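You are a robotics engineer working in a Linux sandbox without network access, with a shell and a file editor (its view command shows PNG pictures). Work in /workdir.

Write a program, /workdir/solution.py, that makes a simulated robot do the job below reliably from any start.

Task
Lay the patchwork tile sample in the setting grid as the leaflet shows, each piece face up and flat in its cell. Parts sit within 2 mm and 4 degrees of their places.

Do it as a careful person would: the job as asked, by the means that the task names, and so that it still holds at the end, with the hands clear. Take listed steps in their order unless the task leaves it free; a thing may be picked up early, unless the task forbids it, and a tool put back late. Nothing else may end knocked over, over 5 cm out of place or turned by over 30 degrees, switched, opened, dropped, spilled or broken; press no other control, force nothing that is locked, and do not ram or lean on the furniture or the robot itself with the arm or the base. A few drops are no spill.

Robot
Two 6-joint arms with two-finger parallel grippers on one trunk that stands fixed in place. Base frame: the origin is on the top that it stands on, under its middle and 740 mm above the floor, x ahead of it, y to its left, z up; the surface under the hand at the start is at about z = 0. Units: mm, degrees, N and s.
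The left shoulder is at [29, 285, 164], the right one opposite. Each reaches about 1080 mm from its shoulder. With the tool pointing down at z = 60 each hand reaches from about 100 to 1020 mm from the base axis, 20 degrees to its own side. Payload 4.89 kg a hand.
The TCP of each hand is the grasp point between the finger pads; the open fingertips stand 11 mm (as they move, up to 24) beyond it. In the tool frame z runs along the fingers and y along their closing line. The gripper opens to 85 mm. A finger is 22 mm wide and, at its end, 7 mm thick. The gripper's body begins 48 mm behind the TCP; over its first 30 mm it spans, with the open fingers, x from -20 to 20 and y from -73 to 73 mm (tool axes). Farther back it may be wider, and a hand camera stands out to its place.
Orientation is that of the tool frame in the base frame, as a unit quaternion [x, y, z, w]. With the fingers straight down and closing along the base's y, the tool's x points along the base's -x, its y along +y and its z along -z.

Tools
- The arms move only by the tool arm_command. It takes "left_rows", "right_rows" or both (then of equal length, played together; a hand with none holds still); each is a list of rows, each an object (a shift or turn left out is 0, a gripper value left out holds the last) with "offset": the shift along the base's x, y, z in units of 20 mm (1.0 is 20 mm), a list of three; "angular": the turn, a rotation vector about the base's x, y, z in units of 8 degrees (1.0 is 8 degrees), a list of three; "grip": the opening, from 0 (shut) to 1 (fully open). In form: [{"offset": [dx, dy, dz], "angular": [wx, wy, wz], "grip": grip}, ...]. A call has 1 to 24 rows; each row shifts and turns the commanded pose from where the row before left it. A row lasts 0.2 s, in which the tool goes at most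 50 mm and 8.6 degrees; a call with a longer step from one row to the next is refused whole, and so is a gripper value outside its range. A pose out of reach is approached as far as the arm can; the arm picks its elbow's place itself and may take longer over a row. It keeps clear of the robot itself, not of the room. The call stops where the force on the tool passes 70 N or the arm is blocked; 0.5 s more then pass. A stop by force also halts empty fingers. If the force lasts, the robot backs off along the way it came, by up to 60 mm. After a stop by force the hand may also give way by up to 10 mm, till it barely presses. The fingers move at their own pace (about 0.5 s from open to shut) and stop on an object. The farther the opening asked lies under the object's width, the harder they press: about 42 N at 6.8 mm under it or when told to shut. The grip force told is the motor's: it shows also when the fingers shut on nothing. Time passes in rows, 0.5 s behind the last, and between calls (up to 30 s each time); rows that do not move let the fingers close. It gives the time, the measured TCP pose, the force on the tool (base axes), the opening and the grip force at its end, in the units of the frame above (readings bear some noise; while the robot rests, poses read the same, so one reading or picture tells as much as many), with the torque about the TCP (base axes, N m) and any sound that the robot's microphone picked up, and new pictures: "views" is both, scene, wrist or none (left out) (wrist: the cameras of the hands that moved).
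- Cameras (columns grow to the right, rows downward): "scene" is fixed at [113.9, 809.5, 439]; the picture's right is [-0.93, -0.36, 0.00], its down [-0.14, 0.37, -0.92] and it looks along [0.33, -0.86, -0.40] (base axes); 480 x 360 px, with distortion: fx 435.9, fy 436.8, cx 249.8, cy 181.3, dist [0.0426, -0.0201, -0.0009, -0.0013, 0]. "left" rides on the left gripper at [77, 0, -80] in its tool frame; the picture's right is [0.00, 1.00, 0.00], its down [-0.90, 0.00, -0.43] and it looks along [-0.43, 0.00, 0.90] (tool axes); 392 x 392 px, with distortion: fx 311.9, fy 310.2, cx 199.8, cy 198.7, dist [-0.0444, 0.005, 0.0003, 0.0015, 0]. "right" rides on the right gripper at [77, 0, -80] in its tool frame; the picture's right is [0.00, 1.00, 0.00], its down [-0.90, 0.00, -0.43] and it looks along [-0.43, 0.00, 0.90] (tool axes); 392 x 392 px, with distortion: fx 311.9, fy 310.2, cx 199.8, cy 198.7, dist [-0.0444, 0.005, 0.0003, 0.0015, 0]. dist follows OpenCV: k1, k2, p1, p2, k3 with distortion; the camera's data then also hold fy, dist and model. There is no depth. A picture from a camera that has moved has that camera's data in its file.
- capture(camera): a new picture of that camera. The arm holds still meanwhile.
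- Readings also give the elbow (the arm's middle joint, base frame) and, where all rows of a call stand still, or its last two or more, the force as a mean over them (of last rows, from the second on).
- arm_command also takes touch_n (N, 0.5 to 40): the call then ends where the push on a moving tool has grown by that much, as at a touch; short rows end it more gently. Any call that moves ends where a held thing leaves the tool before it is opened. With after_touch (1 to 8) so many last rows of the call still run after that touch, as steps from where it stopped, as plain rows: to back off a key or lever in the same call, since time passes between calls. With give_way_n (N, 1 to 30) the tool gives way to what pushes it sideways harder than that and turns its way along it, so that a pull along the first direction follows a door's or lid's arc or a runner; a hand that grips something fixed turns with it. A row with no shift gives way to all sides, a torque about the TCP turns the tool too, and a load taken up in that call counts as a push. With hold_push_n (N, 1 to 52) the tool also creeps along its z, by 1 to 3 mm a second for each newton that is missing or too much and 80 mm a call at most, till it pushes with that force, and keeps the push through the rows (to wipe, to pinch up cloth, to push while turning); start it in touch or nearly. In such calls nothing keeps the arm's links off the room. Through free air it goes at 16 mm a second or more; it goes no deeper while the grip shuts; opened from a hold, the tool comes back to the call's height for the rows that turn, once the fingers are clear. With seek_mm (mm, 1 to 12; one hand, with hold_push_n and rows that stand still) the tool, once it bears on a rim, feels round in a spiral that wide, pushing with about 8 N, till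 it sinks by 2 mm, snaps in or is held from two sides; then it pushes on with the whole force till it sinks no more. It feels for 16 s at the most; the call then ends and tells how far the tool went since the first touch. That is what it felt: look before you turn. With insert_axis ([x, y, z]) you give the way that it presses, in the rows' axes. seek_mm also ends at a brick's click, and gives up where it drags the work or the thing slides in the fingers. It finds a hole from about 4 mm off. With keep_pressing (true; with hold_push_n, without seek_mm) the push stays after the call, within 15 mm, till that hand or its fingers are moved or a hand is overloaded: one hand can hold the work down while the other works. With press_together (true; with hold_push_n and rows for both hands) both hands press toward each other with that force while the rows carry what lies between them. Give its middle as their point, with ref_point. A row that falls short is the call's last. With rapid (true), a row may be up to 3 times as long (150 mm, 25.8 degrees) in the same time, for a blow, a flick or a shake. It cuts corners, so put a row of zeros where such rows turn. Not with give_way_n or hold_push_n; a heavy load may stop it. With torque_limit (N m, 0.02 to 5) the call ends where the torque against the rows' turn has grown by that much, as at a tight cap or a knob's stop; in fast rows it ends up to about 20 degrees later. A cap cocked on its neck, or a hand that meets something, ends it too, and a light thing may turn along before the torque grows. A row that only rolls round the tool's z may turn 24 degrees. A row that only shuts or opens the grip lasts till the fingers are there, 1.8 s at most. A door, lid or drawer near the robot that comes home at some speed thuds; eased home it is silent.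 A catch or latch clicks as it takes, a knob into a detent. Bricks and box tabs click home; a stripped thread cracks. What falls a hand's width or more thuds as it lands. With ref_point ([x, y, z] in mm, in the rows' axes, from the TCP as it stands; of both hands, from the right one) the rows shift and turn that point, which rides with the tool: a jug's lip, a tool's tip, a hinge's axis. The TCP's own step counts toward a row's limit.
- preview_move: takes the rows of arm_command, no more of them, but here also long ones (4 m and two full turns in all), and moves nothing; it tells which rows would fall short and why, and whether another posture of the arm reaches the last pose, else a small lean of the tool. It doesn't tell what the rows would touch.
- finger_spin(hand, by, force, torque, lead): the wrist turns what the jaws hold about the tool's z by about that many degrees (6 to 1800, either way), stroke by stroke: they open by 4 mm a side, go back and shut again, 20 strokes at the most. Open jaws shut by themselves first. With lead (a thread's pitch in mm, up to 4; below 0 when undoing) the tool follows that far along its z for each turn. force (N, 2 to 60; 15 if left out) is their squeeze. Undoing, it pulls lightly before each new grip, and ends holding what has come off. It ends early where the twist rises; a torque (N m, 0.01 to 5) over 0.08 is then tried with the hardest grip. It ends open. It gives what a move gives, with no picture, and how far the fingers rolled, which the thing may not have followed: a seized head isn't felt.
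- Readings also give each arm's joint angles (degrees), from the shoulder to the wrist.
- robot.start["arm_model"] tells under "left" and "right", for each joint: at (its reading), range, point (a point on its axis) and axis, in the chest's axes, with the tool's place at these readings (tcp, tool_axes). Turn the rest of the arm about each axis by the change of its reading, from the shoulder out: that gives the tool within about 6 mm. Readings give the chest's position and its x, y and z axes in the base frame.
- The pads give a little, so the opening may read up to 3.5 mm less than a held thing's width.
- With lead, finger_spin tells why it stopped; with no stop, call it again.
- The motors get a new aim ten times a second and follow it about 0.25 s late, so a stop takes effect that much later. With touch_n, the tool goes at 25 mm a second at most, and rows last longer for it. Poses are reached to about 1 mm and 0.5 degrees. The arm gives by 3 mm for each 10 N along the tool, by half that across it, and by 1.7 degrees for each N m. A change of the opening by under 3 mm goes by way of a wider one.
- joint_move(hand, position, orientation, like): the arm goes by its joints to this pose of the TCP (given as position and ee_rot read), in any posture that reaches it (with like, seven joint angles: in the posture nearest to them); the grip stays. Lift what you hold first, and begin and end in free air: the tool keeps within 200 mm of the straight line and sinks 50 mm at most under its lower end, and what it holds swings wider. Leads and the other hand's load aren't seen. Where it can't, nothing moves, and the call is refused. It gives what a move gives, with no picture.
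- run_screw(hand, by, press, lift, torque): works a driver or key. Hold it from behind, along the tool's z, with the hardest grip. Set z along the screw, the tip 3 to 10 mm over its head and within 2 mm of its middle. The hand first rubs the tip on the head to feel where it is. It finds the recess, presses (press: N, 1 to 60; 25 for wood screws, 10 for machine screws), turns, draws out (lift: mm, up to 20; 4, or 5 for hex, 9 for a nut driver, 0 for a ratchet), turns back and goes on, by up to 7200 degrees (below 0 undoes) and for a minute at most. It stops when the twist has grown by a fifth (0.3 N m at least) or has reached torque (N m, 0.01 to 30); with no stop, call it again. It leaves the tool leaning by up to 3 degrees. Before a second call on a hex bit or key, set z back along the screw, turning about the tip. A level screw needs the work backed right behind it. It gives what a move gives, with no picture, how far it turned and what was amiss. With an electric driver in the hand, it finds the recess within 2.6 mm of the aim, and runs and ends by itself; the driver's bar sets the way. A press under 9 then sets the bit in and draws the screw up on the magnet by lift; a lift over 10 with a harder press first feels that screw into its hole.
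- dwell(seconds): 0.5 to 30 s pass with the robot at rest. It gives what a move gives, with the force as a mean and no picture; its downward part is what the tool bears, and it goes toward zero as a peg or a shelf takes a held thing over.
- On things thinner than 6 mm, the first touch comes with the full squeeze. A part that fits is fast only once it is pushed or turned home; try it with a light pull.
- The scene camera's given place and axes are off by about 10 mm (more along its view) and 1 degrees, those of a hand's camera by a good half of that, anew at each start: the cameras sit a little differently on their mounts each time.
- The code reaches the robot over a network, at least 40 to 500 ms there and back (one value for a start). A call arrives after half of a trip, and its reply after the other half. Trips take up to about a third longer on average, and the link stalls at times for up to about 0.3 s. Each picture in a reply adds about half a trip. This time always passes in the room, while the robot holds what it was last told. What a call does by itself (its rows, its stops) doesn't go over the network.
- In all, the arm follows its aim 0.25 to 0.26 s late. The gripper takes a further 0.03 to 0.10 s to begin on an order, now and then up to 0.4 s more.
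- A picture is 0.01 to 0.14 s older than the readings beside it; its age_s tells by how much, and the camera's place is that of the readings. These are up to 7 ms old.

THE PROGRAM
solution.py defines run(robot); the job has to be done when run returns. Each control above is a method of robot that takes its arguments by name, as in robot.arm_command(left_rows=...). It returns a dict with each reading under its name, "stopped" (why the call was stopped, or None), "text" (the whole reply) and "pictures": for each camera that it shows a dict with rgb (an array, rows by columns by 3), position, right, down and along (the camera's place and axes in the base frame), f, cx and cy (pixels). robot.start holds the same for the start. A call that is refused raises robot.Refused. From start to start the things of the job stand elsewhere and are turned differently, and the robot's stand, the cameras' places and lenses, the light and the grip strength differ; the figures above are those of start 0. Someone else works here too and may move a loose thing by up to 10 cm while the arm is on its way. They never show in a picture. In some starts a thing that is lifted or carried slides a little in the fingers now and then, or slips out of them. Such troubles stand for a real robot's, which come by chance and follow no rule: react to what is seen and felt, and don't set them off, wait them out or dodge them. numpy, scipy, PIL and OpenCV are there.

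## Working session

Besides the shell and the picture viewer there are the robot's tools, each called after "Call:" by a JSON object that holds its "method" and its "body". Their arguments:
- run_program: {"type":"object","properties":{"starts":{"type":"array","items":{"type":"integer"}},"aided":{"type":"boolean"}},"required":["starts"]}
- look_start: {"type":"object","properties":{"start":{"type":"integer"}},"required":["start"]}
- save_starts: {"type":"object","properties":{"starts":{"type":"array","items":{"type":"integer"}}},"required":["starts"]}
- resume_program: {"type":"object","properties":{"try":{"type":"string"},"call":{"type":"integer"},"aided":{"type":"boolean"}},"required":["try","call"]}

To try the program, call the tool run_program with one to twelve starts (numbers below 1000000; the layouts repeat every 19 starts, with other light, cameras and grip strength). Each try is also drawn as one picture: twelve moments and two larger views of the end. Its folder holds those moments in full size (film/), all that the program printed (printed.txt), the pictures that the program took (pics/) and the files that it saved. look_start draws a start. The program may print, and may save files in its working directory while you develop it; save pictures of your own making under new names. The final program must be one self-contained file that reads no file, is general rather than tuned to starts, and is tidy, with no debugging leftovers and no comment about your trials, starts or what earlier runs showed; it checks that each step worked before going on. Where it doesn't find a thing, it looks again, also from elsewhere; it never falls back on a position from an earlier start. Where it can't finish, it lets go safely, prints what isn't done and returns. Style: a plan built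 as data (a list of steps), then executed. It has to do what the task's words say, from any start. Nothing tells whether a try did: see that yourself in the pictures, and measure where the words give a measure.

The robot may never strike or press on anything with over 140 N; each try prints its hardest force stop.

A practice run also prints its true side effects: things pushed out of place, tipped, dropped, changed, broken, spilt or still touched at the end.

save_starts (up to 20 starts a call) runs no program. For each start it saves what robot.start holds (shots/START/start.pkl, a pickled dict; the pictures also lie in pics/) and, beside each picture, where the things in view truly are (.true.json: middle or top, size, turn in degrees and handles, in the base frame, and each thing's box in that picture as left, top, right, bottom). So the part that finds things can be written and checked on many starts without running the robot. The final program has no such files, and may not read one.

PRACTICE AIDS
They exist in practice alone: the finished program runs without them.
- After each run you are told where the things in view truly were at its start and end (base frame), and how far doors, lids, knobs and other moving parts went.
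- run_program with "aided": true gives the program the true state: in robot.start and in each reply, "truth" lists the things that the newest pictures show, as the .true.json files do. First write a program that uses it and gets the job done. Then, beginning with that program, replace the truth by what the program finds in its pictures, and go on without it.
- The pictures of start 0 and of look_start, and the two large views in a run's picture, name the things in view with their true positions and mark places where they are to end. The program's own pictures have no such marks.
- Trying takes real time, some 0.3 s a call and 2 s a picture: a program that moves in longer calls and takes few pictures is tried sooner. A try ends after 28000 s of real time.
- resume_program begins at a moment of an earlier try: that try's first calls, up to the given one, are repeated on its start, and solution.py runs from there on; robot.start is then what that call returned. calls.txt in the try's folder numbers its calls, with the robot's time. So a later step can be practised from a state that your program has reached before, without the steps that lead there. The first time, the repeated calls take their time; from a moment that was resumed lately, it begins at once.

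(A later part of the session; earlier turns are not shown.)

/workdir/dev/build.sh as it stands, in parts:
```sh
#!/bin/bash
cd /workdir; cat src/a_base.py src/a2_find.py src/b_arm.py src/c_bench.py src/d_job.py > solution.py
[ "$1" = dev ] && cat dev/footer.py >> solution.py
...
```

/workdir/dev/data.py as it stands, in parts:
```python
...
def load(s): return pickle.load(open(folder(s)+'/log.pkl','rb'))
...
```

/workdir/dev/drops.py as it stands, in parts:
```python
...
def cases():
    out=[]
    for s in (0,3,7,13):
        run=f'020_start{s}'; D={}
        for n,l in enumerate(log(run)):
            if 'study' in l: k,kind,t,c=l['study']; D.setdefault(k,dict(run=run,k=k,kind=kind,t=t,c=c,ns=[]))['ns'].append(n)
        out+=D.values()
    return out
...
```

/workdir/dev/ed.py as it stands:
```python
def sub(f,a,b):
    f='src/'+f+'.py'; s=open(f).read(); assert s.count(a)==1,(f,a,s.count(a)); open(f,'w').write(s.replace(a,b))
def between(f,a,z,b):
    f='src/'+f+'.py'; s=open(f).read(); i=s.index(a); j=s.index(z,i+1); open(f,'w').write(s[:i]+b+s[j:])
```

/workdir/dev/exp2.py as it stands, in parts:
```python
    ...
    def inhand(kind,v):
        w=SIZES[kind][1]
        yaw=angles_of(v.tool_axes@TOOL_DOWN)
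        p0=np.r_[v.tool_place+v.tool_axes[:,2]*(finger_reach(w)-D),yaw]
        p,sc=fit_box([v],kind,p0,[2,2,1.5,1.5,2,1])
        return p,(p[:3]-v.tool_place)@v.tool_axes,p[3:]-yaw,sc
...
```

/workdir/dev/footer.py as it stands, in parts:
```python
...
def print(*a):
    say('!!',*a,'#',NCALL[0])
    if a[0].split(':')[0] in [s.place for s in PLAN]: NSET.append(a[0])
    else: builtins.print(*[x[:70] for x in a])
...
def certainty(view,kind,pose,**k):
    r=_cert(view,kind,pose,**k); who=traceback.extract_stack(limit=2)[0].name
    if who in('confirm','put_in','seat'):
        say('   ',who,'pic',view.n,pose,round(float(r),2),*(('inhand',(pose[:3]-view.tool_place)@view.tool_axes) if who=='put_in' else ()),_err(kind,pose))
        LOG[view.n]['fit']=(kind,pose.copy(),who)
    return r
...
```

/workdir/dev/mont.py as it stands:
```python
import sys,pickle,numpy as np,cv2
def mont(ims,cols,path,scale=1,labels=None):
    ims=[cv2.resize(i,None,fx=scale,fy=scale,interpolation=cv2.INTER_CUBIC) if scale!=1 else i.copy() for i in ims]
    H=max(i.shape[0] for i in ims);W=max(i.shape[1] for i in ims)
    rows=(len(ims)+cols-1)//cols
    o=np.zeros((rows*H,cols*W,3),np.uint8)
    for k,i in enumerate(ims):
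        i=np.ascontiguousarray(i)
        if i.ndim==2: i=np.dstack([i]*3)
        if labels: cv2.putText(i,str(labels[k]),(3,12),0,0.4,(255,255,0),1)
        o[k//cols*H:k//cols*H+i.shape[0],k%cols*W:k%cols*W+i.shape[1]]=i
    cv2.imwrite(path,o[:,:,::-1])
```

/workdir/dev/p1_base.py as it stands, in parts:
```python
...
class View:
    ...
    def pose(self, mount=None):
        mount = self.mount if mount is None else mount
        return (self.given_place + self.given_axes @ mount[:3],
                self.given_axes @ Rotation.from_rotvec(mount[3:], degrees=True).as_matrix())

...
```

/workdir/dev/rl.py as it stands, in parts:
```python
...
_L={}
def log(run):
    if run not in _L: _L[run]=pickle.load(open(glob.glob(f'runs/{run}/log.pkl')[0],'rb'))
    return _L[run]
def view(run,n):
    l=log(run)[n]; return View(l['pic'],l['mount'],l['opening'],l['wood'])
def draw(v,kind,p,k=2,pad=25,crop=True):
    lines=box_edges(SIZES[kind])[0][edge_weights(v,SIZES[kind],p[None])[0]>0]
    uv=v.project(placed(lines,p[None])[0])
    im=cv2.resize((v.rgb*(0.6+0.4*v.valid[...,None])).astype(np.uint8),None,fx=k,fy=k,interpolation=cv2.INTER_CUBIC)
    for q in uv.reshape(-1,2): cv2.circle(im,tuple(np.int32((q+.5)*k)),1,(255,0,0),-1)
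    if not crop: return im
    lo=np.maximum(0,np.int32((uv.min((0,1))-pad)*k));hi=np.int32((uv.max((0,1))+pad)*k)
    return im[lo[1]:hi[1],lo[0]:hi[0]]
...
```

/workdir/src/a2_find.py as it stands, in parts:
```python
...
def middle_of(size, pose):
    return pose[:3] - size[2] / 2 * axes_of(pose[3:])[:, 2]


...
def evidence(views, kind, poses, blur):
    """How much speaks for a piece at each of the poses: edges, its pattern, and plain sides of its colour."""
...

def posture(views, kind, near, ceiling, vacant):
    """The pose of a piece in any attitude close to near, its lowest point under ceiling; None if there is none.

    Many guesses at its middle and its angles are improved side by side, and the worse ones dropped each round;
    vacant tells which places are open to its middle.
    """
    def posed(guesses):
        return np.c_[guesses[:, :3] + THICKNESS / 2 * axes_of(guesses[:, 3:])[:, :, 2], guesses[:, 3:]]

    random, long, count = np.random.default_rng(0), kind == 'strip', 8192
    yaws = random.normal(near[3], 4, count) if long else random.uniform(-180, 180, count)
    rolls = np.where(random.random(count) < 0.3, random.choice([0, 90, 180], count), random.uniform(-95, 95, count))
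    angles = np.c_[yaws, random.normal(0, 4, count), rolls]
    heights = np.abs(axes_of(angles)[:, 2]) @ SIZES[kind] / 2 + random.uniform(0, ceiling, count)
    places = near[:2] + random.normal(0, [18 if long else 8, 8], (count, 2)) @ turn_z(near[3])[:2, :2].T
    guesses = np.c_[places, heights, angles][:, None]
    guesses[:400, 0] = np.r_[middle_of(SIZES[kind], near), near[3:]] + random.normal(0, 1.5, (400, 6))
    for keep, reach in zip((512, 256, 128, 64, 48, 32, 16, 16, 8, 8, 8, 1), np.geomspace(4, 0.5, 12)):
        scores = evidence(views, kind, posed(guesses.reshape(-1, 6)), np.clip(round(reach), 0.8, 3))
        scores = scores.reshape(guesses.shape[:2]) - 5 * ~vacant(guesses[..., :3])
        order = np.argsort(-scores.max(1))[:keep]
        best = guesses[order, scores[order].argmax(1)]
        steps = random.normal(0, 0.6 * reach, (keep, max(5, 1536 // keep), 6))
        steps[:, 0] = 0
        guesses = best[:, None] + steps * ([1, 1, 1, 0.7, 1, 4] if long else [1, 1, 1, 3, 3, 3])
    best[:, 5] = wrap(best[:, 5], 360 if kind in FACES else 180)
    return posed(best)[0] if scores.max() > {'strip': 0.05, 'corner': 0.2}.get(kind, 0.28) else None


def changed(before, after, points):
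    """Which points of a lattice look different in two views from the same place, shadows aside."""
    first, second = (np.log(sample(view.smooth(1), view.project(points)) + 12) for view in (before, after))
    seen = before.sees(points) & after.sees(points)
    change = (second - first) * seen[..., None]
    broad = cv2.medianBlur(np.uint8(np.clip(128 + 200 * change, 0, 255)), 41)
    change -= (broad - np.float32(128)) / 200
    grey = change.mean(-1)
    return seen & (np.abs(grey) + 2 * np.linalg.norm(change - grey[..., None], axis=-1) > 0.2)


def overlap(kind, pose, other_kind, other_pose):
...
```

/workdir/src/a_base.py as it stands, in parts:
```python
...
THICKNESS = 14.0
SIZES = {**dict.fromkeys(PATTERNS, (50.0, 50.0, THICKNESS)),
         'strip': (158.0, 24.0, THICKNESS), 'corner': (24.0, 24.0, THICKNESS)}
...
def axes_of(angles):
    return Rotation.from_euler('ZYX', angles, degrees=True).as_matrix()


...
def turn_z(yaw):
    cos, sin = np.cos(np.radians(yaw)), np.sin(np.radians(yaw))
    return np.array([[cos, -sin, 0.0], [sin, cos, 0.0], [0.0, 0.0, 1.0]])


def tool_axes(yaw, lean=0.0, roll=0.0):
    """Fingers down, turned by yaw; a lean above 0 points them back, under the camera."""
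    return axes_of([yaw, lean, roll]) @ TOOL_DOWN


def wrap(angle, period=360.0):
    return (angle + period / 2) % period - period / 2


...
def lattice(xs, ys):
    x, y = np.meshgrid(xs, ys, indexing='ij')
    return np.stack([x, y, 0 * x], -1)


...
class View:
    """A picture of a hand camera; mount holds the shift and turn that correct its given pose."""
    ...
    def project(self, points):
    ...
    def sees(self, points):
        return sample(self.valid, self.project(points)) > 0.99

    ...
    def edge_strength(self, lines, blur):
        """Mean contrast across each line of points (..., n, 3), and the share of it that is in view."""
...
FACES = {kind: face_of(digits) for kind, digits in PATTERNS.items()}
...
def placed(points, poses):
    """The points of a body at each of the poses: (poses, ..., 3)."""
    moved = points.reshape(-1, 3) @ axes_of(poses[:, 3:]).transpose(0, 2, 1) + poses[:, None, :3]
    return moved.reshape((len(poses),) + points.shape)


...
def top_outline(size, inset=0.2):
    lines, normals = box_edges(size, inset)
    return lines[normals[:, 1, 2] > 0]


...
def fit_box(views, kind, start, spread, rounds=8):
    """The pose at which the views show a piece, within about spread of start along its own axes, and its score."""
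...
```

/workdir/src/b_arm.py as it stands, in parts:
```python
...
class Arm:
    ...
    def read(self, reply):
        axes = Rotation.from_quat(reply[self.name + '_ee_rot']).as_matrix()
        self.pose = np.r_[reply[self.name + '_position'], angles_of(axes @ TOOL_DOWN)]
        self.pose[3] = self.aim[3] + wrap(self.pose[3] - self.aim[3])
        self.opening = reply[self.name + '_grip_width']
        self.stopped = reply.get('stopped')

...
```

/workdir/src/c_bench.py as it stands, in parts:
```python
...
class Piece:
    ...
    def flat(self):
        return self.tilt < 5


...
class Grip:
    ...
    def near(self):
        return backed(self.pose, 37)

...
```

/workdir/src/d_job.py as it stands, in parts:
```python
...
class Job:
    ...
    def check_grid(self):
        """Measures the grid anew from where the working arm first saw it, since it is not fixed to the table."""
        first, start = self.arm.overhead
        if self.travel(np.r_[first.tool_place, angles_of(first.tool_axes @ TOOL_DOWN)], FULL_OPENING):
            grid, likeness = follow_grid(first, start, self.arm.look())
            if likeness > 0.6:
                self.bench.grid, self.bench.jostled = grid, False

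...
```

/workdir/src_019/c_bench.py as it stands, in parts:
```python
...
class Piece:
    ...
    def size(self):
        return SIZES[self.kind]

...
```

```bash
cd /workdir; cat dev/t_post.py; cat dev/drops.py; cat dev/rl.py; cat dev/sum.sh; ls runs | tail -20; free -m; du -sh runs; df -h . | tail -1
```

```text
import sys,time;sys.path.insert(0,'dev')
from drops import *
from multiprocessing import Pool
C=cases()
for a in sys.argv[1:]:
    if '=' in a: k,v=a.split('='); P[k]=float(v)
sel=[int(a) for a in sys.argv[1:] if a.isdigit()] or range(len(C))
def one(i):
    c=C[i]; t=c['t']; vs=[view(c['run'],n) for n in c['ns']]; t0=time.time()
    rng=np.random.default_rng(i)
    place=np.r_[np.array(t['centre'])+np.r_[rng.normal(size=2)*5,0],t['yaw']+90+rng.normal()*3,0,0]
    p,e=posture(vs,c['kind'],place,33)
    m=middle_of(SIZES[c['kind']],p)-t['centre']; tilt=np.degrees(np.arccos(axes_of(p[3:])[2,2]))
    if c['kind'] not in FACES: tilt=min(tilt,180-tilt)
    bad=np.linalg.norm(m)>3.5 or abs(tilt-t['tilt'])>10
    return p,bad,f"{i} {c['kind']} {t['tilt']} got {tilt:.0f} miss {m.round(1)} ev {e:.2f} {time.time()-t0:.0f}s",e,np.linalg.norm(m)
with Pool(2) as pool: R=pool.map(one,sel,1)
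pickle.dump(dict(zip(sel,[r[0] for r in R])),open('tmp/post.pkl','wb'))
for r in R:
    if r[1]: print(r[2])
for kinds in (FACES,['strip'],['corner']):
    g=[r for r,i in zip(R,sel) if not r[1] and C[i]['kind'] in kinds]
    if g: print(list(kinds)[0],len(g),'ev',np.sort([r[3] for r in g])[[0,len(g)//2,-1]],'miss',np.mean([r[4] for r in g]).round(1),g[0][2].split()[-1])
import sys;sys.path.insert(0,'dev')
from rl import *
def cases():
    out=[]
    for s in (0,3,7,13):
        run=f'020_start{s}'; D={}
        for n,l in enumerate(log(run)):
            if 'study' in l: k,kind,t,c=l['study']; D.setdefault(k,dict(run=run,k=k,kind=kind,t=t,c=c,ns=[]))['ns'].append(n)
        out+=D.values()
    return out
if __name__=='__main__':
    C=cases(); ims=[];lab=[]
    for i,c in enumerate(C):
        v=view(c['run'],c['ns'][len(c['ns'])//2]); u=np.int32(v.project(np.array(c['t']['centre']))); r=110 if c['kind']=='strip' else 70
        im=np.pad(v.rgb.astype(np.uint8),((r,r),(r,r),(0,0)))[u[1]:u[1]+2*r,u[0]:u[0]+2*r]
        ims.append(cv2.resize(im,(150,150))); lab.append(f"{i} {c['kind'][:4]} {c['t']['tilt']} n{len(c['ns'])}")
    mont(ims,9,'tmp/a.png',labels=lab)
import sys,glob,pickle;sys.path.insert(0,'dev')
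from mont import mont
for f in ('a_base','a2_find','b_arm','c_bench','d_job'): exec(open(f'src/{f}.py').read())
np.set_printoptions(precision=2,suppress=True,linewidth=200)
cv2.setNumThreads(1)
_L={}
def log(run):
    if run not in _L: _L[run]=pickle.load(open(glob.glob(f'runs/{run}/log.pkl')[0],'rb'))
    return _L[run]
def view(run,n):
    l=log(run)[n]; return View(l['pic'],l['mount'],l['opening'],l['wood'])
def draw(v,kind,p,k=2,pad=25,crop=True):
    lines=box_edges(SIZES[kind])[0][edge_weights(v,SIZES[kind],p[None])[0]>0]
    uv=v.project(placed(lines,p[None])[0])
    im=cv2.resize((v.rgb*(0.6+0.4*v.valid[...,None])).astype(np.uint8),None,fx=k,fy=k,interpolation=cv2.INTER_CUBIC)
    for q in uv.reshape(-1,2): cv2.circle(im,tuple(np.int32((q+.5)*k)),1,(255,0,0),-1)
    if not crop: return im
    lo=np.maximum(0,np.int32((uv.min((0,1))-pad)*k));hi=np.int32((uv.max((0,1))+pad)*k)
    return im[lo[1]:hi[1],lo[0]:hi[0]]
def show(run,ns,k=1.5,cols=4,crop=True,pad=25):
    ims=[]
    for n in ns:
        r,n=n if isinstance(n,tuple) else (run,n)
        v=view(r,n); f=log(r)[n].get('fit')
        ims.append(draw(v,f[0],f[1],k,pad,crop) if f else cv2.resize(v.rgb.astype(np.uint8),None,fx=min(k,1),fy=min(k,1)))
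    mont(ims,cols,'tmp/a.png',labels=ns)
if __name__=='__main__':
    show(sys.argv[1],list(map(int,sys.argv[3:])),float(sys.argv[2]))
#!/bin/bash
# condensed trace: only steps with trouble
python3 - "$@" <<'P'
import sys,re
for run in sys.argv[1:]:
    print('=====',run); block=[]
    for ln in open(f'/workdir/runs/{run}/trace.txt'):
        ln=re.sub(r' +',' ',ln.rstrip()).replace('[ ','[').replace(' ]',']')
        block.append(ln)
        if ln.startswith(('LAID','VERDICT','INSPECT')):
            n=sum(l.startswith('!!') for l in block); d=sum(l.startswith('DROPPED') for l in block)
            m=sum(l.startswith((' stir',' touch ',' study')) for l in block)
            if n>d or m>3*d+1 or ln.startswith('VERD') or ln.startswith('INSPECT [\''):
                for l in block:
                    if l.startswith((' confirm',' put_in',' top',' grid pic','cal','leaflet',' took')) or l.endswith('[]'): continue
                    l=re.sub(r'(-?\d+)\.\d*',r'\1',l) if l.startswith((' grip',' study',' set',' stir',' touched',' seat',' astray')) else l
                    print(l[:125])
            block=[]
    for l in block: print(l[:125])
P
019_start4
019_start9
020_start0
020_start13
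020_start3
020_start7
021_start0
021_start1
022_start13
022_start17
022_start5
022_start7
023_start13
023_start14
023_start16
023_start17
023_start3
023_start5
023_start7
023_start8
               total        used        free      shared  buff/cache   available
Mem:            3984         256        3827          13          51        3728
Swap:              0           0           0
3.5G	runs
/dev/vda        252G  5.0G   77G   7% /
```

```bash
cd /workdir; cp -r src src_023; export OMP_NUM_THREADS=1 OPENBLAS_NUM_THREADS=1
python3 - <<'E'
import sys; sys.path.insert(0,'dev')
from ed import *
sub('d_job','likeness > 0.6','likeness > 0.45')
sub('a2_find','''        scores = evidence(views, kind, posed(guesses.reshape(-1, 6)), np.clip(round(reach), 0.8, 3))
        scores = scores.reshape(guesses.shape[:2]) - 5 * ~vacant(guesses[..., :3])
''','''        flat, blur = guesses.reshape(-1, 6), np.clip(round(reach), 0.8, 3)
        scores = np.concatenate([evidence(views, kind, part, blur) for part in np.array_split(posed(flat), 16)])
        scores -= 0.06 * np.maximum(0, half_height(flat[:, 3:]) - flat[:, 2] - reach) + 5 * ~vacant(flat[:, :3])
        scores = scores.reshape(guesses.shape[:2])
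''')
sub('a2_find','''    random, long, count = np.random.default_rng(0), kind == 'strip', 8192
''','''    def half_height(angles):
        return np.abs(axes_of(angles)[:, 2]) @ SIZES[kind] / 2

    random, long, count = np.random.default_rng(0), kind == 'strip', 8192
''')
sub('a2_find',"heights = np.abs(axes_of(angles)[:, 2]) @ SIZES[kind] / 2 + random.uniform(0, ceiling, count)","heights = half_height(angles) + random.uniform(0, ceiling, count)")
sub('a2_find','np.array_split(posed(flat), 16)','np.array_split(posed(flat), len(flat) // 500)')
E
cat > dev/t_post.py <<'E'
import sys,time;sys.path.insert(0,'dev')
from drops import *
from multiprocessing import Pool
C=cases()
for run,ns,kind in (('023_start7',[145,146,147],'corner'),('023_start13',[138,139,140],'strip')):
    l=log(run)[ns[-1]]; p=l['fit'][1]; T=[t for t in l['truth'] if 'centre' in t and {'border':'strip'}.get(t['name'].split()[0],t['name'].split()[0])==kind]
    C.append(dict(run=run,kind=kind,ns=ns,t=min(T,key=lambda t:np.linalg.norm(np.array(t['centre'])[:2]-p[:2]))))
sel=[int(a) for a in sys.argv[1:] if a.isdigit()] or range(len(C))
def one(i):
    c=C[i]; t=c['t']; vs=[view(c['run'],n) for n in c['ns']]; t0=time.time()
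    rng=np.random.default_rng(i)
    place=np.r_[np.array(t['centre'])+np.r_[rng.normal(size=2)*5,0],t['yaw']+90+rng.normal()*3,0,0]
    p=posture(vs,c['kind'],place,33,lambda q:np.ones(q.shape[:-1],bool))
    if p is None: return p,True,f"{i} {c['kind']} none",0,0
    e=evidence(vs,c['kind'],p[None],.8)[0]
    m=middle_of(SIZES[c['kind']],p)-t['centre']; tilt=np.degrees(np.arccos(axes_of(p[3:])[2,2]))
    tt=t.get('tilt',0)
    if c['kind'] not in FACES: tilt=min(tilt,180-tilt); tt=min(tt,180-tt)
    bad=np.linalg.norm(m)>3.5 or abs(tilt-tt)>10
    return p,bad,f"{i} {c['kind']} {t.get('tilt')} got {tilt:.0f} miss {m.round(1)} ev {e:.2f} {time.time()-t0:.0f}s",e,np.linalg.norm(m)
with Pool(2) as pool: R=pool.map(one,sel,1)
pickle.dump(dict(zip(sel,[r[0] for r in R])),open('tmp/post.pkl','wb'))
for r,i in zip(R,sel):
    if r[1] or i>=40: print(r[2])
for kinds in (FACES,['strip'],['corner']):
    g=[r for r,i in zip(R,sel) if not r[1] and C[i]['kind'] in kinds]
    if g: print(list(kinds)[0],len(g),'ev',np.sort([r[3] for r in g])[[0,len(g)//2,-1]],'miss',np.mean([r[4] for r in g]).round(1),g[0][2].split()[-1])
E
time python3 dev/t_post.py
```

```text
12 strip none
25 corner none
40 corner 27 got 31 miss [ 0.2 -0.2  0.7] ev 0.36 3s
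41 strip 30 got 33 miss [-0.5 -0.8  0. ] ev 0.24 5s
star 21 ev [0.87 2.75 3.  ] miss 0.6 15s
strip 10 ev [0.18 0.3  0.44] miss 0.6 8s
corner 9 ev [0.36 0.68 0.83] miss 0.6 6s
real	3m34.040s
user	6m29.157s
sys	0m23.614s
```

```bash
cd /workdir; export OMP_NUM_THREADS=1 OPENBLAS_NUM_THREADS=1
python3 - <<'E'
import sys;sys.path.insert(0,'dev')
from drops import *
C=cases(); ims=[];lab=[]
for i in (12,25):
    c=C[i]; print(i,c['run'],c['ns'],c['t'])
    for n in c['ns']:
        v=view(c['run'],n); im=v.rgb.astype(np.uint8).copy(); u=np.int32(v.project(np.array(c['t']['centre'],float))); cv2.circle(im,tuple(u),3,(255,0,0),-1); ims.append(im); lab.append(f'{i}/{n}')
mont(ims,3,'tmp/a.png',labels=lab)
E
```

```text
12 020_start3 [39, 40, 41] {'name': 'border strip', 'centre': [337.0, -197.0, 31.0], 'size': [24.0, 158.0, 14.0], 'yaw': -90.0, 'tilt': 79, 'foot_top_z': [6.0, 56.0]}
25 020_start7 [67, 68, 69] {'name': 'corner piece', 'centre': [382.0, -300.0, 12.0], 'size': [24.0, 24.0, 14.0], 'yaw': -94.0, 'tilt': 32, 'foot_top_z': [-1.0, 24.0]}
```

View /workdir/tmp/a.png

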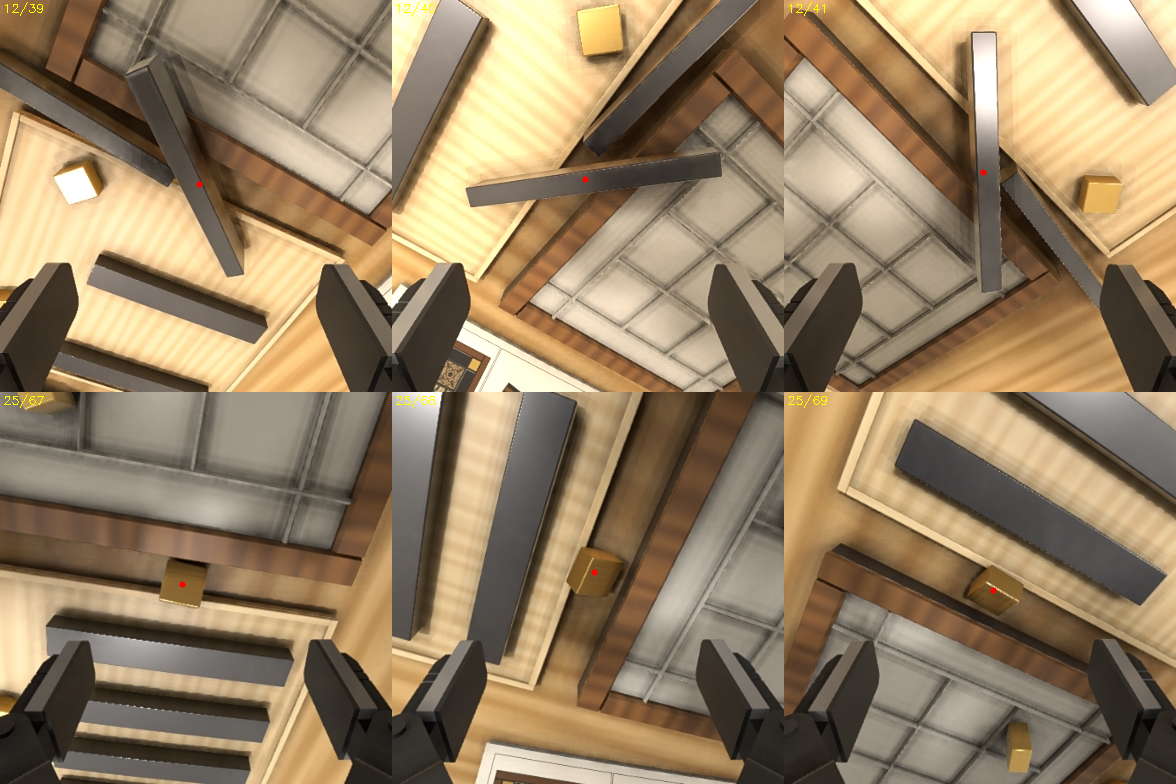

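```bash
cd /workdir; export OMP_NUM_THREADS=1 OPENBLAS_NUM_THREADS=1
cat > tmp/t1.py <<'E'
import sys;sys.path.insert(0,'dev')
from drops import *
import rl,re
src=open('src/a2_find.py').read()
i=src.index('def posture'); j=src.index('def changed')
exec(re.sub(r"return posed\(best\)\[0\] if .*","return posed(best)[0], scores.max()",src[i:j]),rl.__dict__)
C=cases()
for i in (25,):
    c=C[i]; t=c['t']; vs=[view(c['run'],n) for n in c['ns']]
    for k in range(3):
        rng=np.random.default_rng(k)
        place=np.r_[np.array(t['centre'])+np.r_[rng.normal(size=2)*5,0],t['yaw']+90+rng.normal()*3,0,0]
        p,e=rl.posture(vs,c['kind'],place,33,lambda q:np.ones(q.shape[:-1],bool))
        print(p,e,middle_of(SIZES['corner'],p)-t['centre'])
    # scores at empty places
    for d in ((40,0),(-40,0),(-80,0),(0,40),(0,80),(70,0)):
        place=np.r_[np.array(t['centre'])+np.r_[d,0],0,0,0]
        p,e=rl.posture(vs,c['kind'],place,33,lambda q:np.ones(q.shape[:-1],bool))
        print(d,p,e)
E
python3 tmp/t1.py
```

```text
[ 382.63 -298.1    16.69   -2.65    3.29   -7.38] 0.17255451504310174 [ 0.19  1.02 -2.24]
[ 381.3  -303.25   17.32   -3.71   -1.06   24.57] 0.13950797961841796 [-0.39 -0.35 -1.05]
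[ 382.11 -296.33   17.91   -3.7     0.3   -34.99] 0.4560467435424233 [-0.18 -0.34  0.17]
(40, 0) [ 425.53 -270.4    35.08 -179.54    0.29   54.98] -0.01962749765042555
(-40, 0) [ 345.38 -268.63   32.44   -0.09   -4.85  -72.41] -0.02518794087607353
(-80, 0) [ 267.73 -312.09   37.02 -180.71   -0.21  -69.26] 0.18993733376847452
(0, 40) [ 391.85 -265.92   15.27 -186.01   15.21   85.34] 0.008935471880475354
(0, 80) [ 375.39 -189.73   56.11   85.34    0.35  -80.77] -0.09689671764794182
(70, 0) [ 475.23 -328.99   24.43  -94.95   10.81  -81.63] 0.05843592020142452
```

```bash
cd /workdir; export OMP_NUM_THREADS=1 OPENBLAS_NUM_THREADS=1
python3 - <<'E'
import sys; sys.path.insert(0,'dev')
from ed import *
between('a2_find','def posture(','def changed(','''def posture(views, kind, near, ceiling, vacant):
    """The pose of a piece in any attitude close to near, its lowest point under ceiling; None if there is none.

    Many guesses at its middle and its angles are improved side by side, and the worse ones dropped each round;
    vacant tells which places are open to its middle. All attitudes are tried once more round the best place.
    """
    def posed(guesses):
        return np.c_[guesses[:, :3] + THICKNESS / 2 * axes_of(guesses[:, 3:])[:, :, 2], guesses[:, 3:]]

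    def half_height(angles):
        return np.abs(axes_of(angles)[:, 2]) @ SIZES[kind] / 2

    def any_angles(yaw):
        yaws = random.normal(yaw, 4, count) if long else random.uniform(-180, 180, count)
        rolls = np.where(random.random(count) < 0.3, random.choice([0, 90, 180], count), random.uniform(-95, 95, count))
        return np.c_[yaws, random.normal(0, 4, count), rolls]

    def improve(guesses):
        for keep, reach in zip((512, 256, 128, 64, 48, 32, 16, 16, 8, 8, 8, 1), np.geomspace(4, 0.5, 12)):
            flat, blur = guesses.reshape(-1, 6), np.clip(round(reach), 0.8, 3)
            parts = np.array_split(posed(flat), len(flat) // 500)
            scores = np.concatenate([evidence(views, kind, part, blur) for part in parts])
            scores -= 0.06 * np.maximum(0, half_height(flat[:, 3:]) - flat[:, 2] - reach) + 5 * ~vacant(flat[:, :3])
            scores = scores.reshape(guesses.shape[:2])
            order = np.argsort(-scores.max(1))[:keep]
            best = guesses[order, scores[order].argmax(1)]
            steps = random.normal(0, 0.6 * reach, (keep, max(5, 1536 // keep), 6))
            steps[:, 0] = 0
            guesses = best[:, None] + steps * ([1, 1, 1, 0.7, 1, 4] if long else [1, 1, 1, 3, 3, 3])
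        return scores.max(), best[0]

    random, long, count = np.random.default_rng(0), kind == 'strip', 8192
    angles = any_angles(near[3])
    places = near[:2] + random.normal(0, [18 if long else 8, 8], (count, 2)) @ turn_z(near[3])[:2, :2].T
    guesses = np.c_[places, half_height(angles) + random.uniform(0, ceiling, count), angles]
    guesses[:400] = np.r_[middle_of(SIZES[kind], near), near[3:]] + random.normal(0, 1.5, (400, 6))
    score, best = improve(guesses[:, None])
    if score < 1.5:
        guesses = np.c_[random.normal(best[:3], 2, (count, 3)), any_angles(best[3])]
        score, best = max((score, best), improve(guesses[:, None]), key=lambda result: result[0])
    best[5] = wrap(best[5], 360 if kind in FACES else 180)
    return posed(best[None])[0] if score > {'strip': 0.05, 'corner': 0.2}.get(kind, 0.28) else None


''')
E
sed -i 's/^    p=posture(vs/    if i==12: place[3]=np.degrees(np.arctan2(1,-.75))\n    p=posture(vs/' dev/t_post.py
time python3 dev/t_post.py
```

```text
12 strip none
40 corner 27 got 31 miss [ 0.1 -0.2  1. ] ev 0.36 6s
41 strip 30 got 33 miss [-0.4 -0.9 -0.1] ev 0.25 9s
star 21 ev [0.87 2.74 3.  ] miss 0.6 8s
strip 10 ev [0.18 0.3  0.46] miss 0.6 8s
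corner 10 ev [0.36 0.68 0.84] miss 0.7 6s
real	2m38.900s
user	4m55.573s
sys	0m13.506s
```

```bash
cd /workdir; export OMP_NUM_THREADS=1 OPENBLAS_NUM_THREADS=1
cat > tmp/t1.py <<'E'
import sys;sys.path.insert(0,'dev')
from drops import *
C=cases()
c=C[12]; t=c['t']; vs=[view(c['run'],n) for n in c['ns']]
for yaw in range(0,180,15):
    place=np.r_[t['centre'],yaw,0,0]
    p=posture(vs,c['kind'],place,33,lambda q:np.ones(q.shape[:-1],bool))
    if p is not None: print(yaw,p,middle_of(SIZES['strip'],p)-t['centre'],evidence(vs,'strip',p[None],.8))
E
time python3 tmp/t1.py
```

```text
0 [ 262.92 -208.34   13.24   -3.85   -0.53   89.28] [-73.61  -4.35 -17.84] [0.32]
165 [ 263.43 -194.11   14.07  176.24   -1.7    88.96] [-74.03  -4.09 -17.06] [0.29]
real	2m12.429s
user	2m11.651s
sys	0m0.676s
```

```bash
cd /workdir; export OMP_NUM_THREADS=1 OPENBLAS_NUM_THREADS=1
cat > tmp/t1.py <<'E'
import sys;sys.path.insert(0,'dev')
from drops import *
import rl,re
src=open('src/a2_find.py').read()
i=src.index('def posture'); j=src.index('def changed')
exec(re.sub(r"return posed\(best\[None\]\)\[0\] if .*","return posed(best[None])[0], score",src[i:j]),rl.__dict__)
C=cases()
c=C[12]; t=c['t']; vs=[view(c['run'],n) for n in c['ns']]
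def tri(uvs):
    f=lambda x:np.concatenate([v.project(x)-u for v,u in zip(vs,uvs)])
    return least_squares(f,np.array(t['centre'],float),diff_step=1e-3).x
a=tri([(140,66),(720-392,163),(992-784,290)]); b=tri([(236,274),(469-392,195),(985-784,33)])
print(a,b); yaw=np.degrees(np.arctan2(*(a-b)[1::-1])); print(yaw)
for d in (0,3):
    p,e=rl.posture(vs,'strip',np.r_[t['centre'],yaw+d,0,0],33,lambda q:np.ones(q.shape[:-1],bool))
    print(p,e,middle_of(SIZES['strip'],p)-t['centre'])
mont([draw(v,'strip',p,1,crop=False) for v in vs],3,'tmp/a.png')
E
time python3 tmp/t1.py
```

```text
[ 275.47 -149.75   50.29] [ 397.12 -249.24   27.76]
140.72203655032274
[ 340.54 -192.     31.7   141.22   -8.43   79.61] 0.03986178860930304 [-0.92 -0.25 -0.55]
[ 340.38 -191.92   31.8   141.16   -8.34   80.11] 0.031246978984884006 [-1.08 -0.18 -0.39]
real	0m28.702s
user	0m26.631s
sys	0m2.017s
```

```bash
cd /workdir; export OMP_NUM_THREADS=1 OPENBLAS_NUM_THREADS=1
cat > tmp/t1.py <<'E'
import sys;sys.path.insert(0,'dev')
from rl import *
for run in ('023_start14','023_start13','023_start7','023_start8','023_start3'):
    for n,l in enumerate(log(run)):
        f=l.get('fit')
        if f and f[2]=='put_in' and f[0] in('strip',):
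            v=view(run,n); kind,pose=f[:2]; size=SIZES[kind]
            inside = lattice(*[np.linspace(-1, 1, int(side / 4)) * (side / 2 - 4) for side in size[:2]])
            inside = placed(inside, pose[None])[0]
            s,seen=v.edge_strength(placed(top_outline(size), pose[None])[0], 0.8)
            print(run,n,round(v.sees(inside).mean(),2),round(np.mean(seen<.5),2),round(certainty(v,kind,pose,held=True),2),(pose[:3]-v.tool_place)@v.tool_axes,pose[4:])
    _L.clear()
E
python3 tmp/t1.py; grep -h "put_in" runs/023_start{14,13,7,8,3}/trace.txt | tail -0; for r in 14 13 7 8 3; do awk '/grip corner/{c=1} /grip (strip|star|flower|diamond|wheel|scroll)/{c=0} c&&/put_in/' runs/023_start$r/trace.txt | sed 's/  */ /g'; done
```

```text
023_start14 173 0.82 0.5 1.54 [ 0.03 -0.04 11.12] [-0.21 -0.02]
023_start14 177 0.85 0.6 0.0 [-0.05  0.64 11.46] [ 1.21 -0.15]
023_start14 181 0.91 0.2 1.42 [-0.26  0.44 11.22] [0.38 0.04]
023_start14 185 0.85 0.4 1.49 [-0.5   0.17 12.95] [-0.74 -0.  ]
023_start14 189 0.85 0.5 1.63 [-0.75  0.48 12.41] [-0.1  -0.12]
 put_in pic 193 [447.2 139.9 53.5 0.1 -2.3 -0.1] 1.89 inhand [-2.6 0. 13.8] err [ 1.5 -0.1 -1.5 1.1]
 put_in pic 216 [445.7 139.6 55.5 0.3 -3.1 -0.1] 1.73 inhand [ 0.1 -1.4 12.1] err [ 0.1 -1.5 -0.5 0.3]
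 put_in pic 220 [446.6 -50.8 52.6 -0.1 -2.2 -0.1] 2.0 inhand [-2.4 0.1 14.1] err [ 1.9 0.2 -2.4 -0.1]
 put_in pic 231 [256.4 143.2 52.7 90.4 -1.9 -0. ] 2.06 inhand [-1.6 -0.5 14.3] err [-188.6 3.4 20.7 0.4]
 put_in pic 238 [256.9 -48.8 53.9 0.6 -2.5 -0.1] 2.0 inhand [-1.2 0.9 13. ] err [ 1.2 1.2 -1.1 0.6]
 put_in pic 255 [446.7 -59.4 53.6 0.3 -0.9 -0.1] 1.58 inhand [-1.9 0.1 14. ] 
 put_in pic 262 [ 446.6 -249.2 53.4 0. -2.2 -0. ] 2.12 inhand [-1.4 0.1 13.8] err [ 1.8 -0.2 -1.6 0. ]
 put_in pic 266 [255.8 -59.3 55.5 -0. -2.5 -0. ] 1.41 inhand [-1.6 1. 13.3] err [ 0.1 0.7 -0.5 -0. ]
 put_in pic 273 [ 256.6 -250.2 52.7 0.3 -2.7 -0.1] 2.16 inhand [-1.3 0.3 14.1] err [ 1.9 0.8 -1.3 0.3]
 put_in pic 125 [446.3 -60.2 54. -0.4 -2.3 0.1] 1.61 inhand [-1.6 -0. 13.6] err [ 1.6 -0.2 -2. -0.4]
 put_in pic 132 [ 446.5 -249.3 52.5 -0.2 -1.1 0. ] 2.1 inhand [-1.3 -0.3 14.1] err [ 1.6 -0.3 -1.5 -0.2]
 put_in pic 185 [255.2 -59.8 53.9 -0.1 -3. 0.1] 2.0 inhand [ 1.2 0. 13.6] err [-0.4 0.2 0.9 -0.1]
 put_in pic 192 [ 254. -249. 53.7 0. -2.6 0.1] 2.06 inhand [ 0.6 0.5 13.9] err [-0.6 -0. 0.7 0. ]
 put_in pic 121 [446.6 40.4 53. 0.1 -1.8 0. ] 1.78 inhand [-1.9 -0.1 14.4] err [ 1.8 0.4 -2. 0.1]
 put_in pic 139 [ 447.2 -150.8 53.2 0.1 -2.6 0.1] 1.96 inhand [-2.4 -0.2 13.5] err [ 1.5 0.2 -1.8 0.1]
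 put_in pic 177 [255.9 41.8 53.9 90.1 -2. -0.1] 1.93 inhand [-1.9 0.1 12.9] err [-0. 2. -1.1 0.1]
 put_in pic 184 [ 256.3 -149.1 54. 0.3 -2.7 0. ] 2.17 inhand [-1.2 0.5 12.9] err [ 1.6 -189.1 22. 0.3]
 put_in pic 176 [446.2 40. 51.5 0.4 -1.9 -0.2] 1.67 inhand [-2. -0.2 14.6] err [ 1.4 -0. -1.5 0.4] TILT 180
 put_in pic 183 [ 447.2 -150.5 52.6 0.4 -1.8 -0.2] 1.86 inhand [-2.3 -0.1 14.3] err [ 1.4 0.4 -2.4 0.4]
 put_in pic 228 [253.3 40.5 53.1 90.2 -1.7 -0. ] 1.93 inhand [-0.7 0.1 15.1] err [ 0.3 0.7 -0.9 0.2]
 put_in pic 235 [ 255.6 -149.1 55.3 0.3 -3. -0.1] 2.19 inhand [-0.5 0.7 12.2] err [ 1. 0.8 -0.6 0.3]Traceback (most recent call last):
  File "/workdir/tmp/t1.py", line 12, in <module>
    _L.clear()
    ^^
NameError: name '_L' is not defined
```

```bash
cd /workdir; export OMP_NUM_THREADS=1 OPENBLAS_NUM_THREADS=1
cat > tmp/t2.py <<'E'
import sys;sys.path.insert(0,'dev')
import rl
from rl import *
out=[]
for run in ['023_start%d'%s for s in (14,13,7,8,3,17,5)]+[r.split('/')[1] for r in glob.glob('runs/019*')]:
    try: L=log(run)
    except Exception: continue
    for n,l in enumerate(L):
        f=l.get('fit')
        if f and f[2] in('put_in','confirm','seat'):
            T=[t for t in l['truth'] if 'centre' in t and {'border':'strip'}.get(t['name'].split()[0],t['name'].split()[0])==f[0]]
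            if not T: continue
            t=min(T,key=lambda t:np.linalg.norm(np.array(t['centre'])[:2]-f[1][:2]))
            if np.linalg.norm(np.array(t['centre'])[:2]-f[1][:2])<6: out.append((run,n,{k:l[k] for k in('pic','mount','opening','wood','fit')},t))
    rl._L.clear()
pickle.dump([o for o in out if o[2]['fit'][2]=='put_in'],open('tmp/inhand.pkl','wb'))
import collections
D=collections.defaultdict(list)
for run,n,l,t in out:
    kind,p,who=l['fit']; v=View(l['pic'],l['mount'],l['opening'],l['wood'])
    e=(middle_of(SIZES[kind],p)-t['centre'])@v.tool_axes
    D[who,'tile' if kind in FACES else kind].append(np.r_[e,p[4]])
for k,e in D.items(): print(k,len(e),np.mean(e,0),np.std(e,0))
E
python3 tmp/t2.py
```

```text
('confirm', 'tile') 401 [ 0.39 -0.08 -0.69  0.03] [0.4  0.31 0.71 2.09]
('put_in', 'tile') 135 [-0.19  0.06 -0.21  0.02] [0.49 0.34 0.53 0.75]
('seat', 'tile') 138 [ 0.19 -0.01 -0.38  0.05] [0.47 0.32 0.5  0.45]
('confirm', 'strip') 133 [ 0.31 -0.05  0.3   0.  ] [0.42 0.43 0.64 0.  ]
('put_in', 'strip') 55 [ 0.1   0.29  0.09 -0.18] [0.35 0.41 0.93 0.74]
('seat', 'strip') 54 [ 0.03  0.09 -0.17  0.  ] [0.51 0.38 0.91 0.  ]
('confirm', 'corner') 153 [ 0.29  0.01 -0.06 -0.07] [0.92 0.53 1.67 2.26]
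('put_in', 'corner') 42 [-1.01  0.1   1.   -1.84] [0.8  0.61 0.98 1.09]
('seat', 'corner') 40 [ 0.74  0.11 -1.45 -1.12] [0.93 0.34 1.02 4.89]
```

```bash
cd /workdir; export OMP_NUM_THREADS=1 OPENBLAS_NUM_THREADS=1
cat > tmp/t3.py <<'E'
import sys;sys.path.insert(0,'dev')
import rl
from rl import *
D=[o for o in pickle.load(open('tmp/inhand.pkl','rb')) if o[2]['fit'][0]=='corner']
V=[View(l['pic'],l['mount'],l['opening'],l['wood']) for _,_,l,_ in D]
ims=[]
for k in range(0,42,4):
    ims.append(draw(V[k],'corner',D[k][2]['fit'][1],2.5,14))
mont(ims,6,'tmp/a.png')
_be=rl.box_edges
for inset in (.2,.5):
  rl.box_edges=lambda size,i=None:_be(size,inset if i is None else i)
  for spread in ([2.5,1,1.5,1,2,.5],[2,1,.7,1,.7,.3],[2,.5,.4,1,0,0]):
    E=[]
    for (run,n,l,t),v in zip(D,V):
        p=l['fit'][1].copy(); p[:3]=v.tool_place+v.tool_axes@[0,0,12.2]; p[4:]=0
        p=fit_box([v],'corner',p,spread)[0]
        E.append(np.r_[(middle_of(SIZES['corner'],p)-t['centre'])@v.tool_axes,p[4]])
    print(inset,spread,np.mean(E,0),np.std(E,0),np.abs(E).max(0))
print(np.array([(np.array(t['centre'])+[0,0,7]-v.tool_place)@v.tool_axes for (_,_,_,t),v in zip(D,V)]).round(1).T)
E
python3 tmp/t3.py
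```

```text
0.2 [2.5, 1, 1.5, 1, 2, 0.5] [-0.84  0.12  0.8  -1.82] [0.98 0.44 1.24 0.88] [2.29 1.05 2.99 3.18]
0.2 [2, 1, 0.7, 1, 0.7, 0.3] [ 0.18  0.04 -0.3  -0.62] [1.09 0.49 1.47 0.42] [3.13 1.07 4.95 1.27]
0.2 [2, 0.5, 0.4, 1, 0, 0] [ 0.52 -0.04 -0.67  0.  ] [1.1  0.35 1.67 0.  ] [3.83 0.89 6.6  0.  ]
0.5 [2.5, 1, 1.5, 1, 2, 0.5] [-0.17  0.06 -0.03 -2.55] [0.99 0.41 1.31 1.05] [2.   1.08 3.53 4.16]
0.5 [2, 1, 0.7, 1, 0.7, 0.3] [ 0.57  0.05 -0.65 -0.95] [1.05 0.38 1.37 0.41] [3.45 0.95 5.32 1.68]
0.5 [2, 0.5, 0.4, 1, 0, 0] [ 0.58 -0.01 -0.82  0.  ] [1.33 0.38 1.61 0.  ] [4.23 0.88 6.29 0.  ]
[[-1.4 -0.2 -0.7 -0.3  0.2 -1.7  0.3 -0.3  0.2  0.4 -0.4 -0.3 -1.3 -0.2 -0.9 -1.1 -0.1  0.2 -1.2 -0.8 -1.2 -0.4 -0.5 -0.3 -1.4 -0.8 -1.1 -1.4  0.1 -0.   0.4  0.2 -1.5 -2.  -0.8 -0.   0.1  0.4 -0.3
  -0.1 -0.6 -2.8]
 [ 0.1  0.1 -0.2 -0.3  0.3  0.3 -0.5  0.2 -0.  -0.2  0.5 -0.4 -0.4  0.  -0.2 -0.5  0.4 -0.1  0.2  0.1 -0.2 -0.   0.4  0.2  0.3  0.3  0.5  0.4  0.2  0.3  0.2  0.6 -0.7 -0.1 -0.4 -0.1 -0.1  0.4  0.7
  -0.3 -0.4 -0.2]
 [12.3 11.5 11.7 12.  12.1 12.8 12.8 11.5 12.7 14.5 14.6 12.4 11.7 11.7 13.1 11.9 14.2 11.5 13.6 13.7 13.7 15.4 11.7 11.4 14.1 12.1 12.3 13.6 14.  16.4 19.2 11.4 12.4 13.6 11.7 12.3 12.5 18.9 12.9
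  11.6 12.3 13.4]]
```

View /workdir/tmp/a.png

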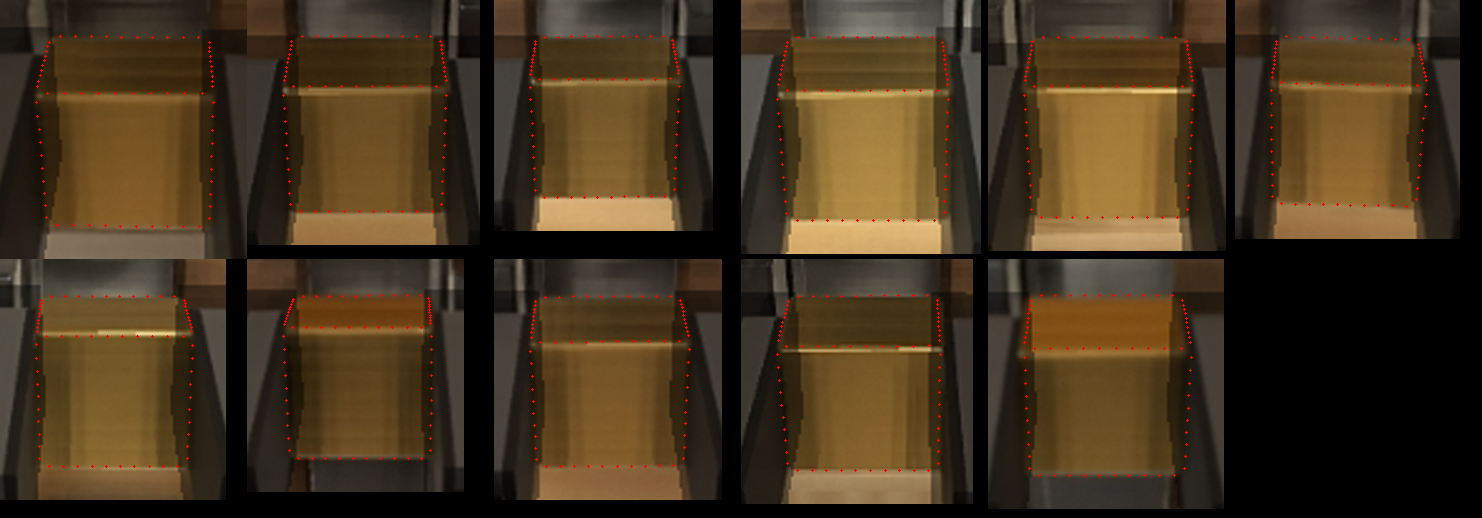

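```bash
cd /workdir; export OMP_NUM_THREADS=1 OPENBLAS_NUM_THREADS=1
cat > tmp/t3.py <<'E'
import sys;sys.path.insert(0,'dev')
import rl
from rl import *
D=[o for o in pickle.load(open('tmp/inhand.pkl','rb')) if o[2]['fit'][0]=='corner']
_be=rl.box_edges
for extra in (0,8):
 V=[View(l['pic'],l['mount'],l['opening']+extra,l['wood']) for _,_,l,_ in D]
 for inset in (0,.2,.4):
  rl.box_edges=lambda size,i=None:_be(size,inset if i is None else i)
  for spread in ([2.5,1,1.5,1,2,.5],[2.5,1,2.5,1,.5,.3],[2.5,1,2.5,1,0,0]):
    E=[]
    for (run,n,l,t),v in zip(D,V):
        p=l['fit'][1].copy(); p[:3]=v.tool_place+v.tool_axes@[0,0,12.2]; p[4:]=0
        p=fit_box([v],'corner',p,spread)[0]
        E.append(np.r_[(middle_of(SIZES['corner'],p)-t['centre'])@v.tool_axes,p[4]])
    print(extra,inset,spread,np.mean(E,0),np.std(E,0),np.abs(E).max(0))
print([t.get('tilt',0) for *_,t in D])
E
python3 tmp/t3.py
```

```text
0 0 [2.5, 1, 1.5, 1, 2, 0.5] [-1.33  0.17  1.4  -1.29] [0.93 0.49 1.15 0.97] [2.63 1.12 2.93 2.67]
0 0 [2.5, 1, 2.5, 1, 0.5, 0.3] [-1.42  0.09  1.74 -0.37] [0.93 0.46 1.26 0.19] [3.35 1.02 3.81 0.68]
0 0 [2.5, 1, 2.5, 1, 0, 0] [-1.18  0.08  1.5   0.  ] [1.01 0.46 1.33 0.  ] [3.5  1.1  3.65 0.  ]
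0 0.2 [2.5, 1, 1.5, 1, 2, 0.5] [-0.84  0.12  0.8  -1.82] [0.98 0.44 1.24 0.88] [2.29 1.05 2.99 3.18]
0 0.2 [2.5, 1, 2.5, 1, 0.5, 0.3] [-0.61  0.12  0.81 -0.46] [0.88 0.39 1.18 0.19] [2.17 0.89 2.67 0.8 ]
0 0.2 [2.5, 1, 2.5, 1, 0, 0] [-0.33  0.04  0.54  0.  ] [0.8  0.51 1.05 0.  ] [2.2  1.49 2.39 0.  ]
0 0.4 [2.5, 1, 1.5, 1, 2, 0.5] [-0.42  0.07  0.26 -2.3 ] [0.98 0.4  1.29 1.08] [1.8  1.06 3.2  3.9 ]
0 0.4 [2.5, 1, 2.5, 1, 0.5, 0.3] [ 0.12  0.1  -0.08 -0.55] [0.81 0.36 1.08 0.25] [2.38 0.89 3.48 0.95]
0 0.4 [2.5, 1, 2.5, 1, 0, 0] [ 0.33  0.08 -0.29  0.  ] [0.99 0.37 1.2  0.  ] [2.77 0.97 3.85 0.  ]
8 0 [2.5, 1, 1.5, 1, 2, 0.5] [-0.78  0.14  0.8  -0.76] [0.64 0.35 0.76 0.9 ] [2.05 0.9  1.88 2.31]
8 0 [2.5, 1, 2.5, 1, 0.5, 0.3] [-1.05  0.13  1.37 -0.16] [0.61 0.34 0.74 0.14] [3.82 0.78 3.81 0.41]
8 0 [2.5, 1, 2.5, 1, 0, 0] [-1.03  0.13  1.37  0.  ] [0.62 0.34 0.74 0.  ] [3.81 0.78 3.8  0.  ]
8 0.2 [2.5, 1, 1.5, 1, 2, 0.5] [-0.12  0.14  0.03 -1.08] [0.71 0.34 0.83 0.87] [2.59 0.78 2.31 2.64]
8 0.2 [2.5, 1, 2.5, 1, 0.5, 0.3] [-0.14  0.14  0.29 -0.2 ] [0.59 0.34 0.72 0.14] [2.82 0.77 2.52 0.46]
8 0.2 [2.5, 1, 2.5, 1, 0, 0] [-0.11  0.14  0.25  0.  ] [0.62 0.34 0.74 0.  ] [2.84 0.78 2.53 0.  ]
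8 0.4 [2.5, 1, 1.5, 1, 2, 0.5] [ 0.53  0.15 -0.76 -1.38] [0.69 0.34 0.83 0.98] [1.89 0.79 2.93 2.71]
8 0.4 [2.5, 1, 2.5, 1, 0.5, 0.3] [ 0.8   0.15 -0.88 -0.24] [0.59 0.35 0.71 0.14] [1.85 0.78 2.85 0.49]
8 0.4 [2.5, 1, 2.5, 1, 0, 0] [ 0.9   0.16 -0.96  0.  ] [0.62 0.35 0.7  0.  ] [1.86 0.78 2.99 0.  ]
[0, 0, 0, 0, 0, 0, 0, 0, 0, 1, 0, 0, 0, 0, 180, 0, 0, 0, 0, 0, 4, 1, 0, 0, 0, 0, 0, 0, 0, 1, 0, 1, 0, 0, 0, 0, 0, 0, 0, 0, 0, 0]
```

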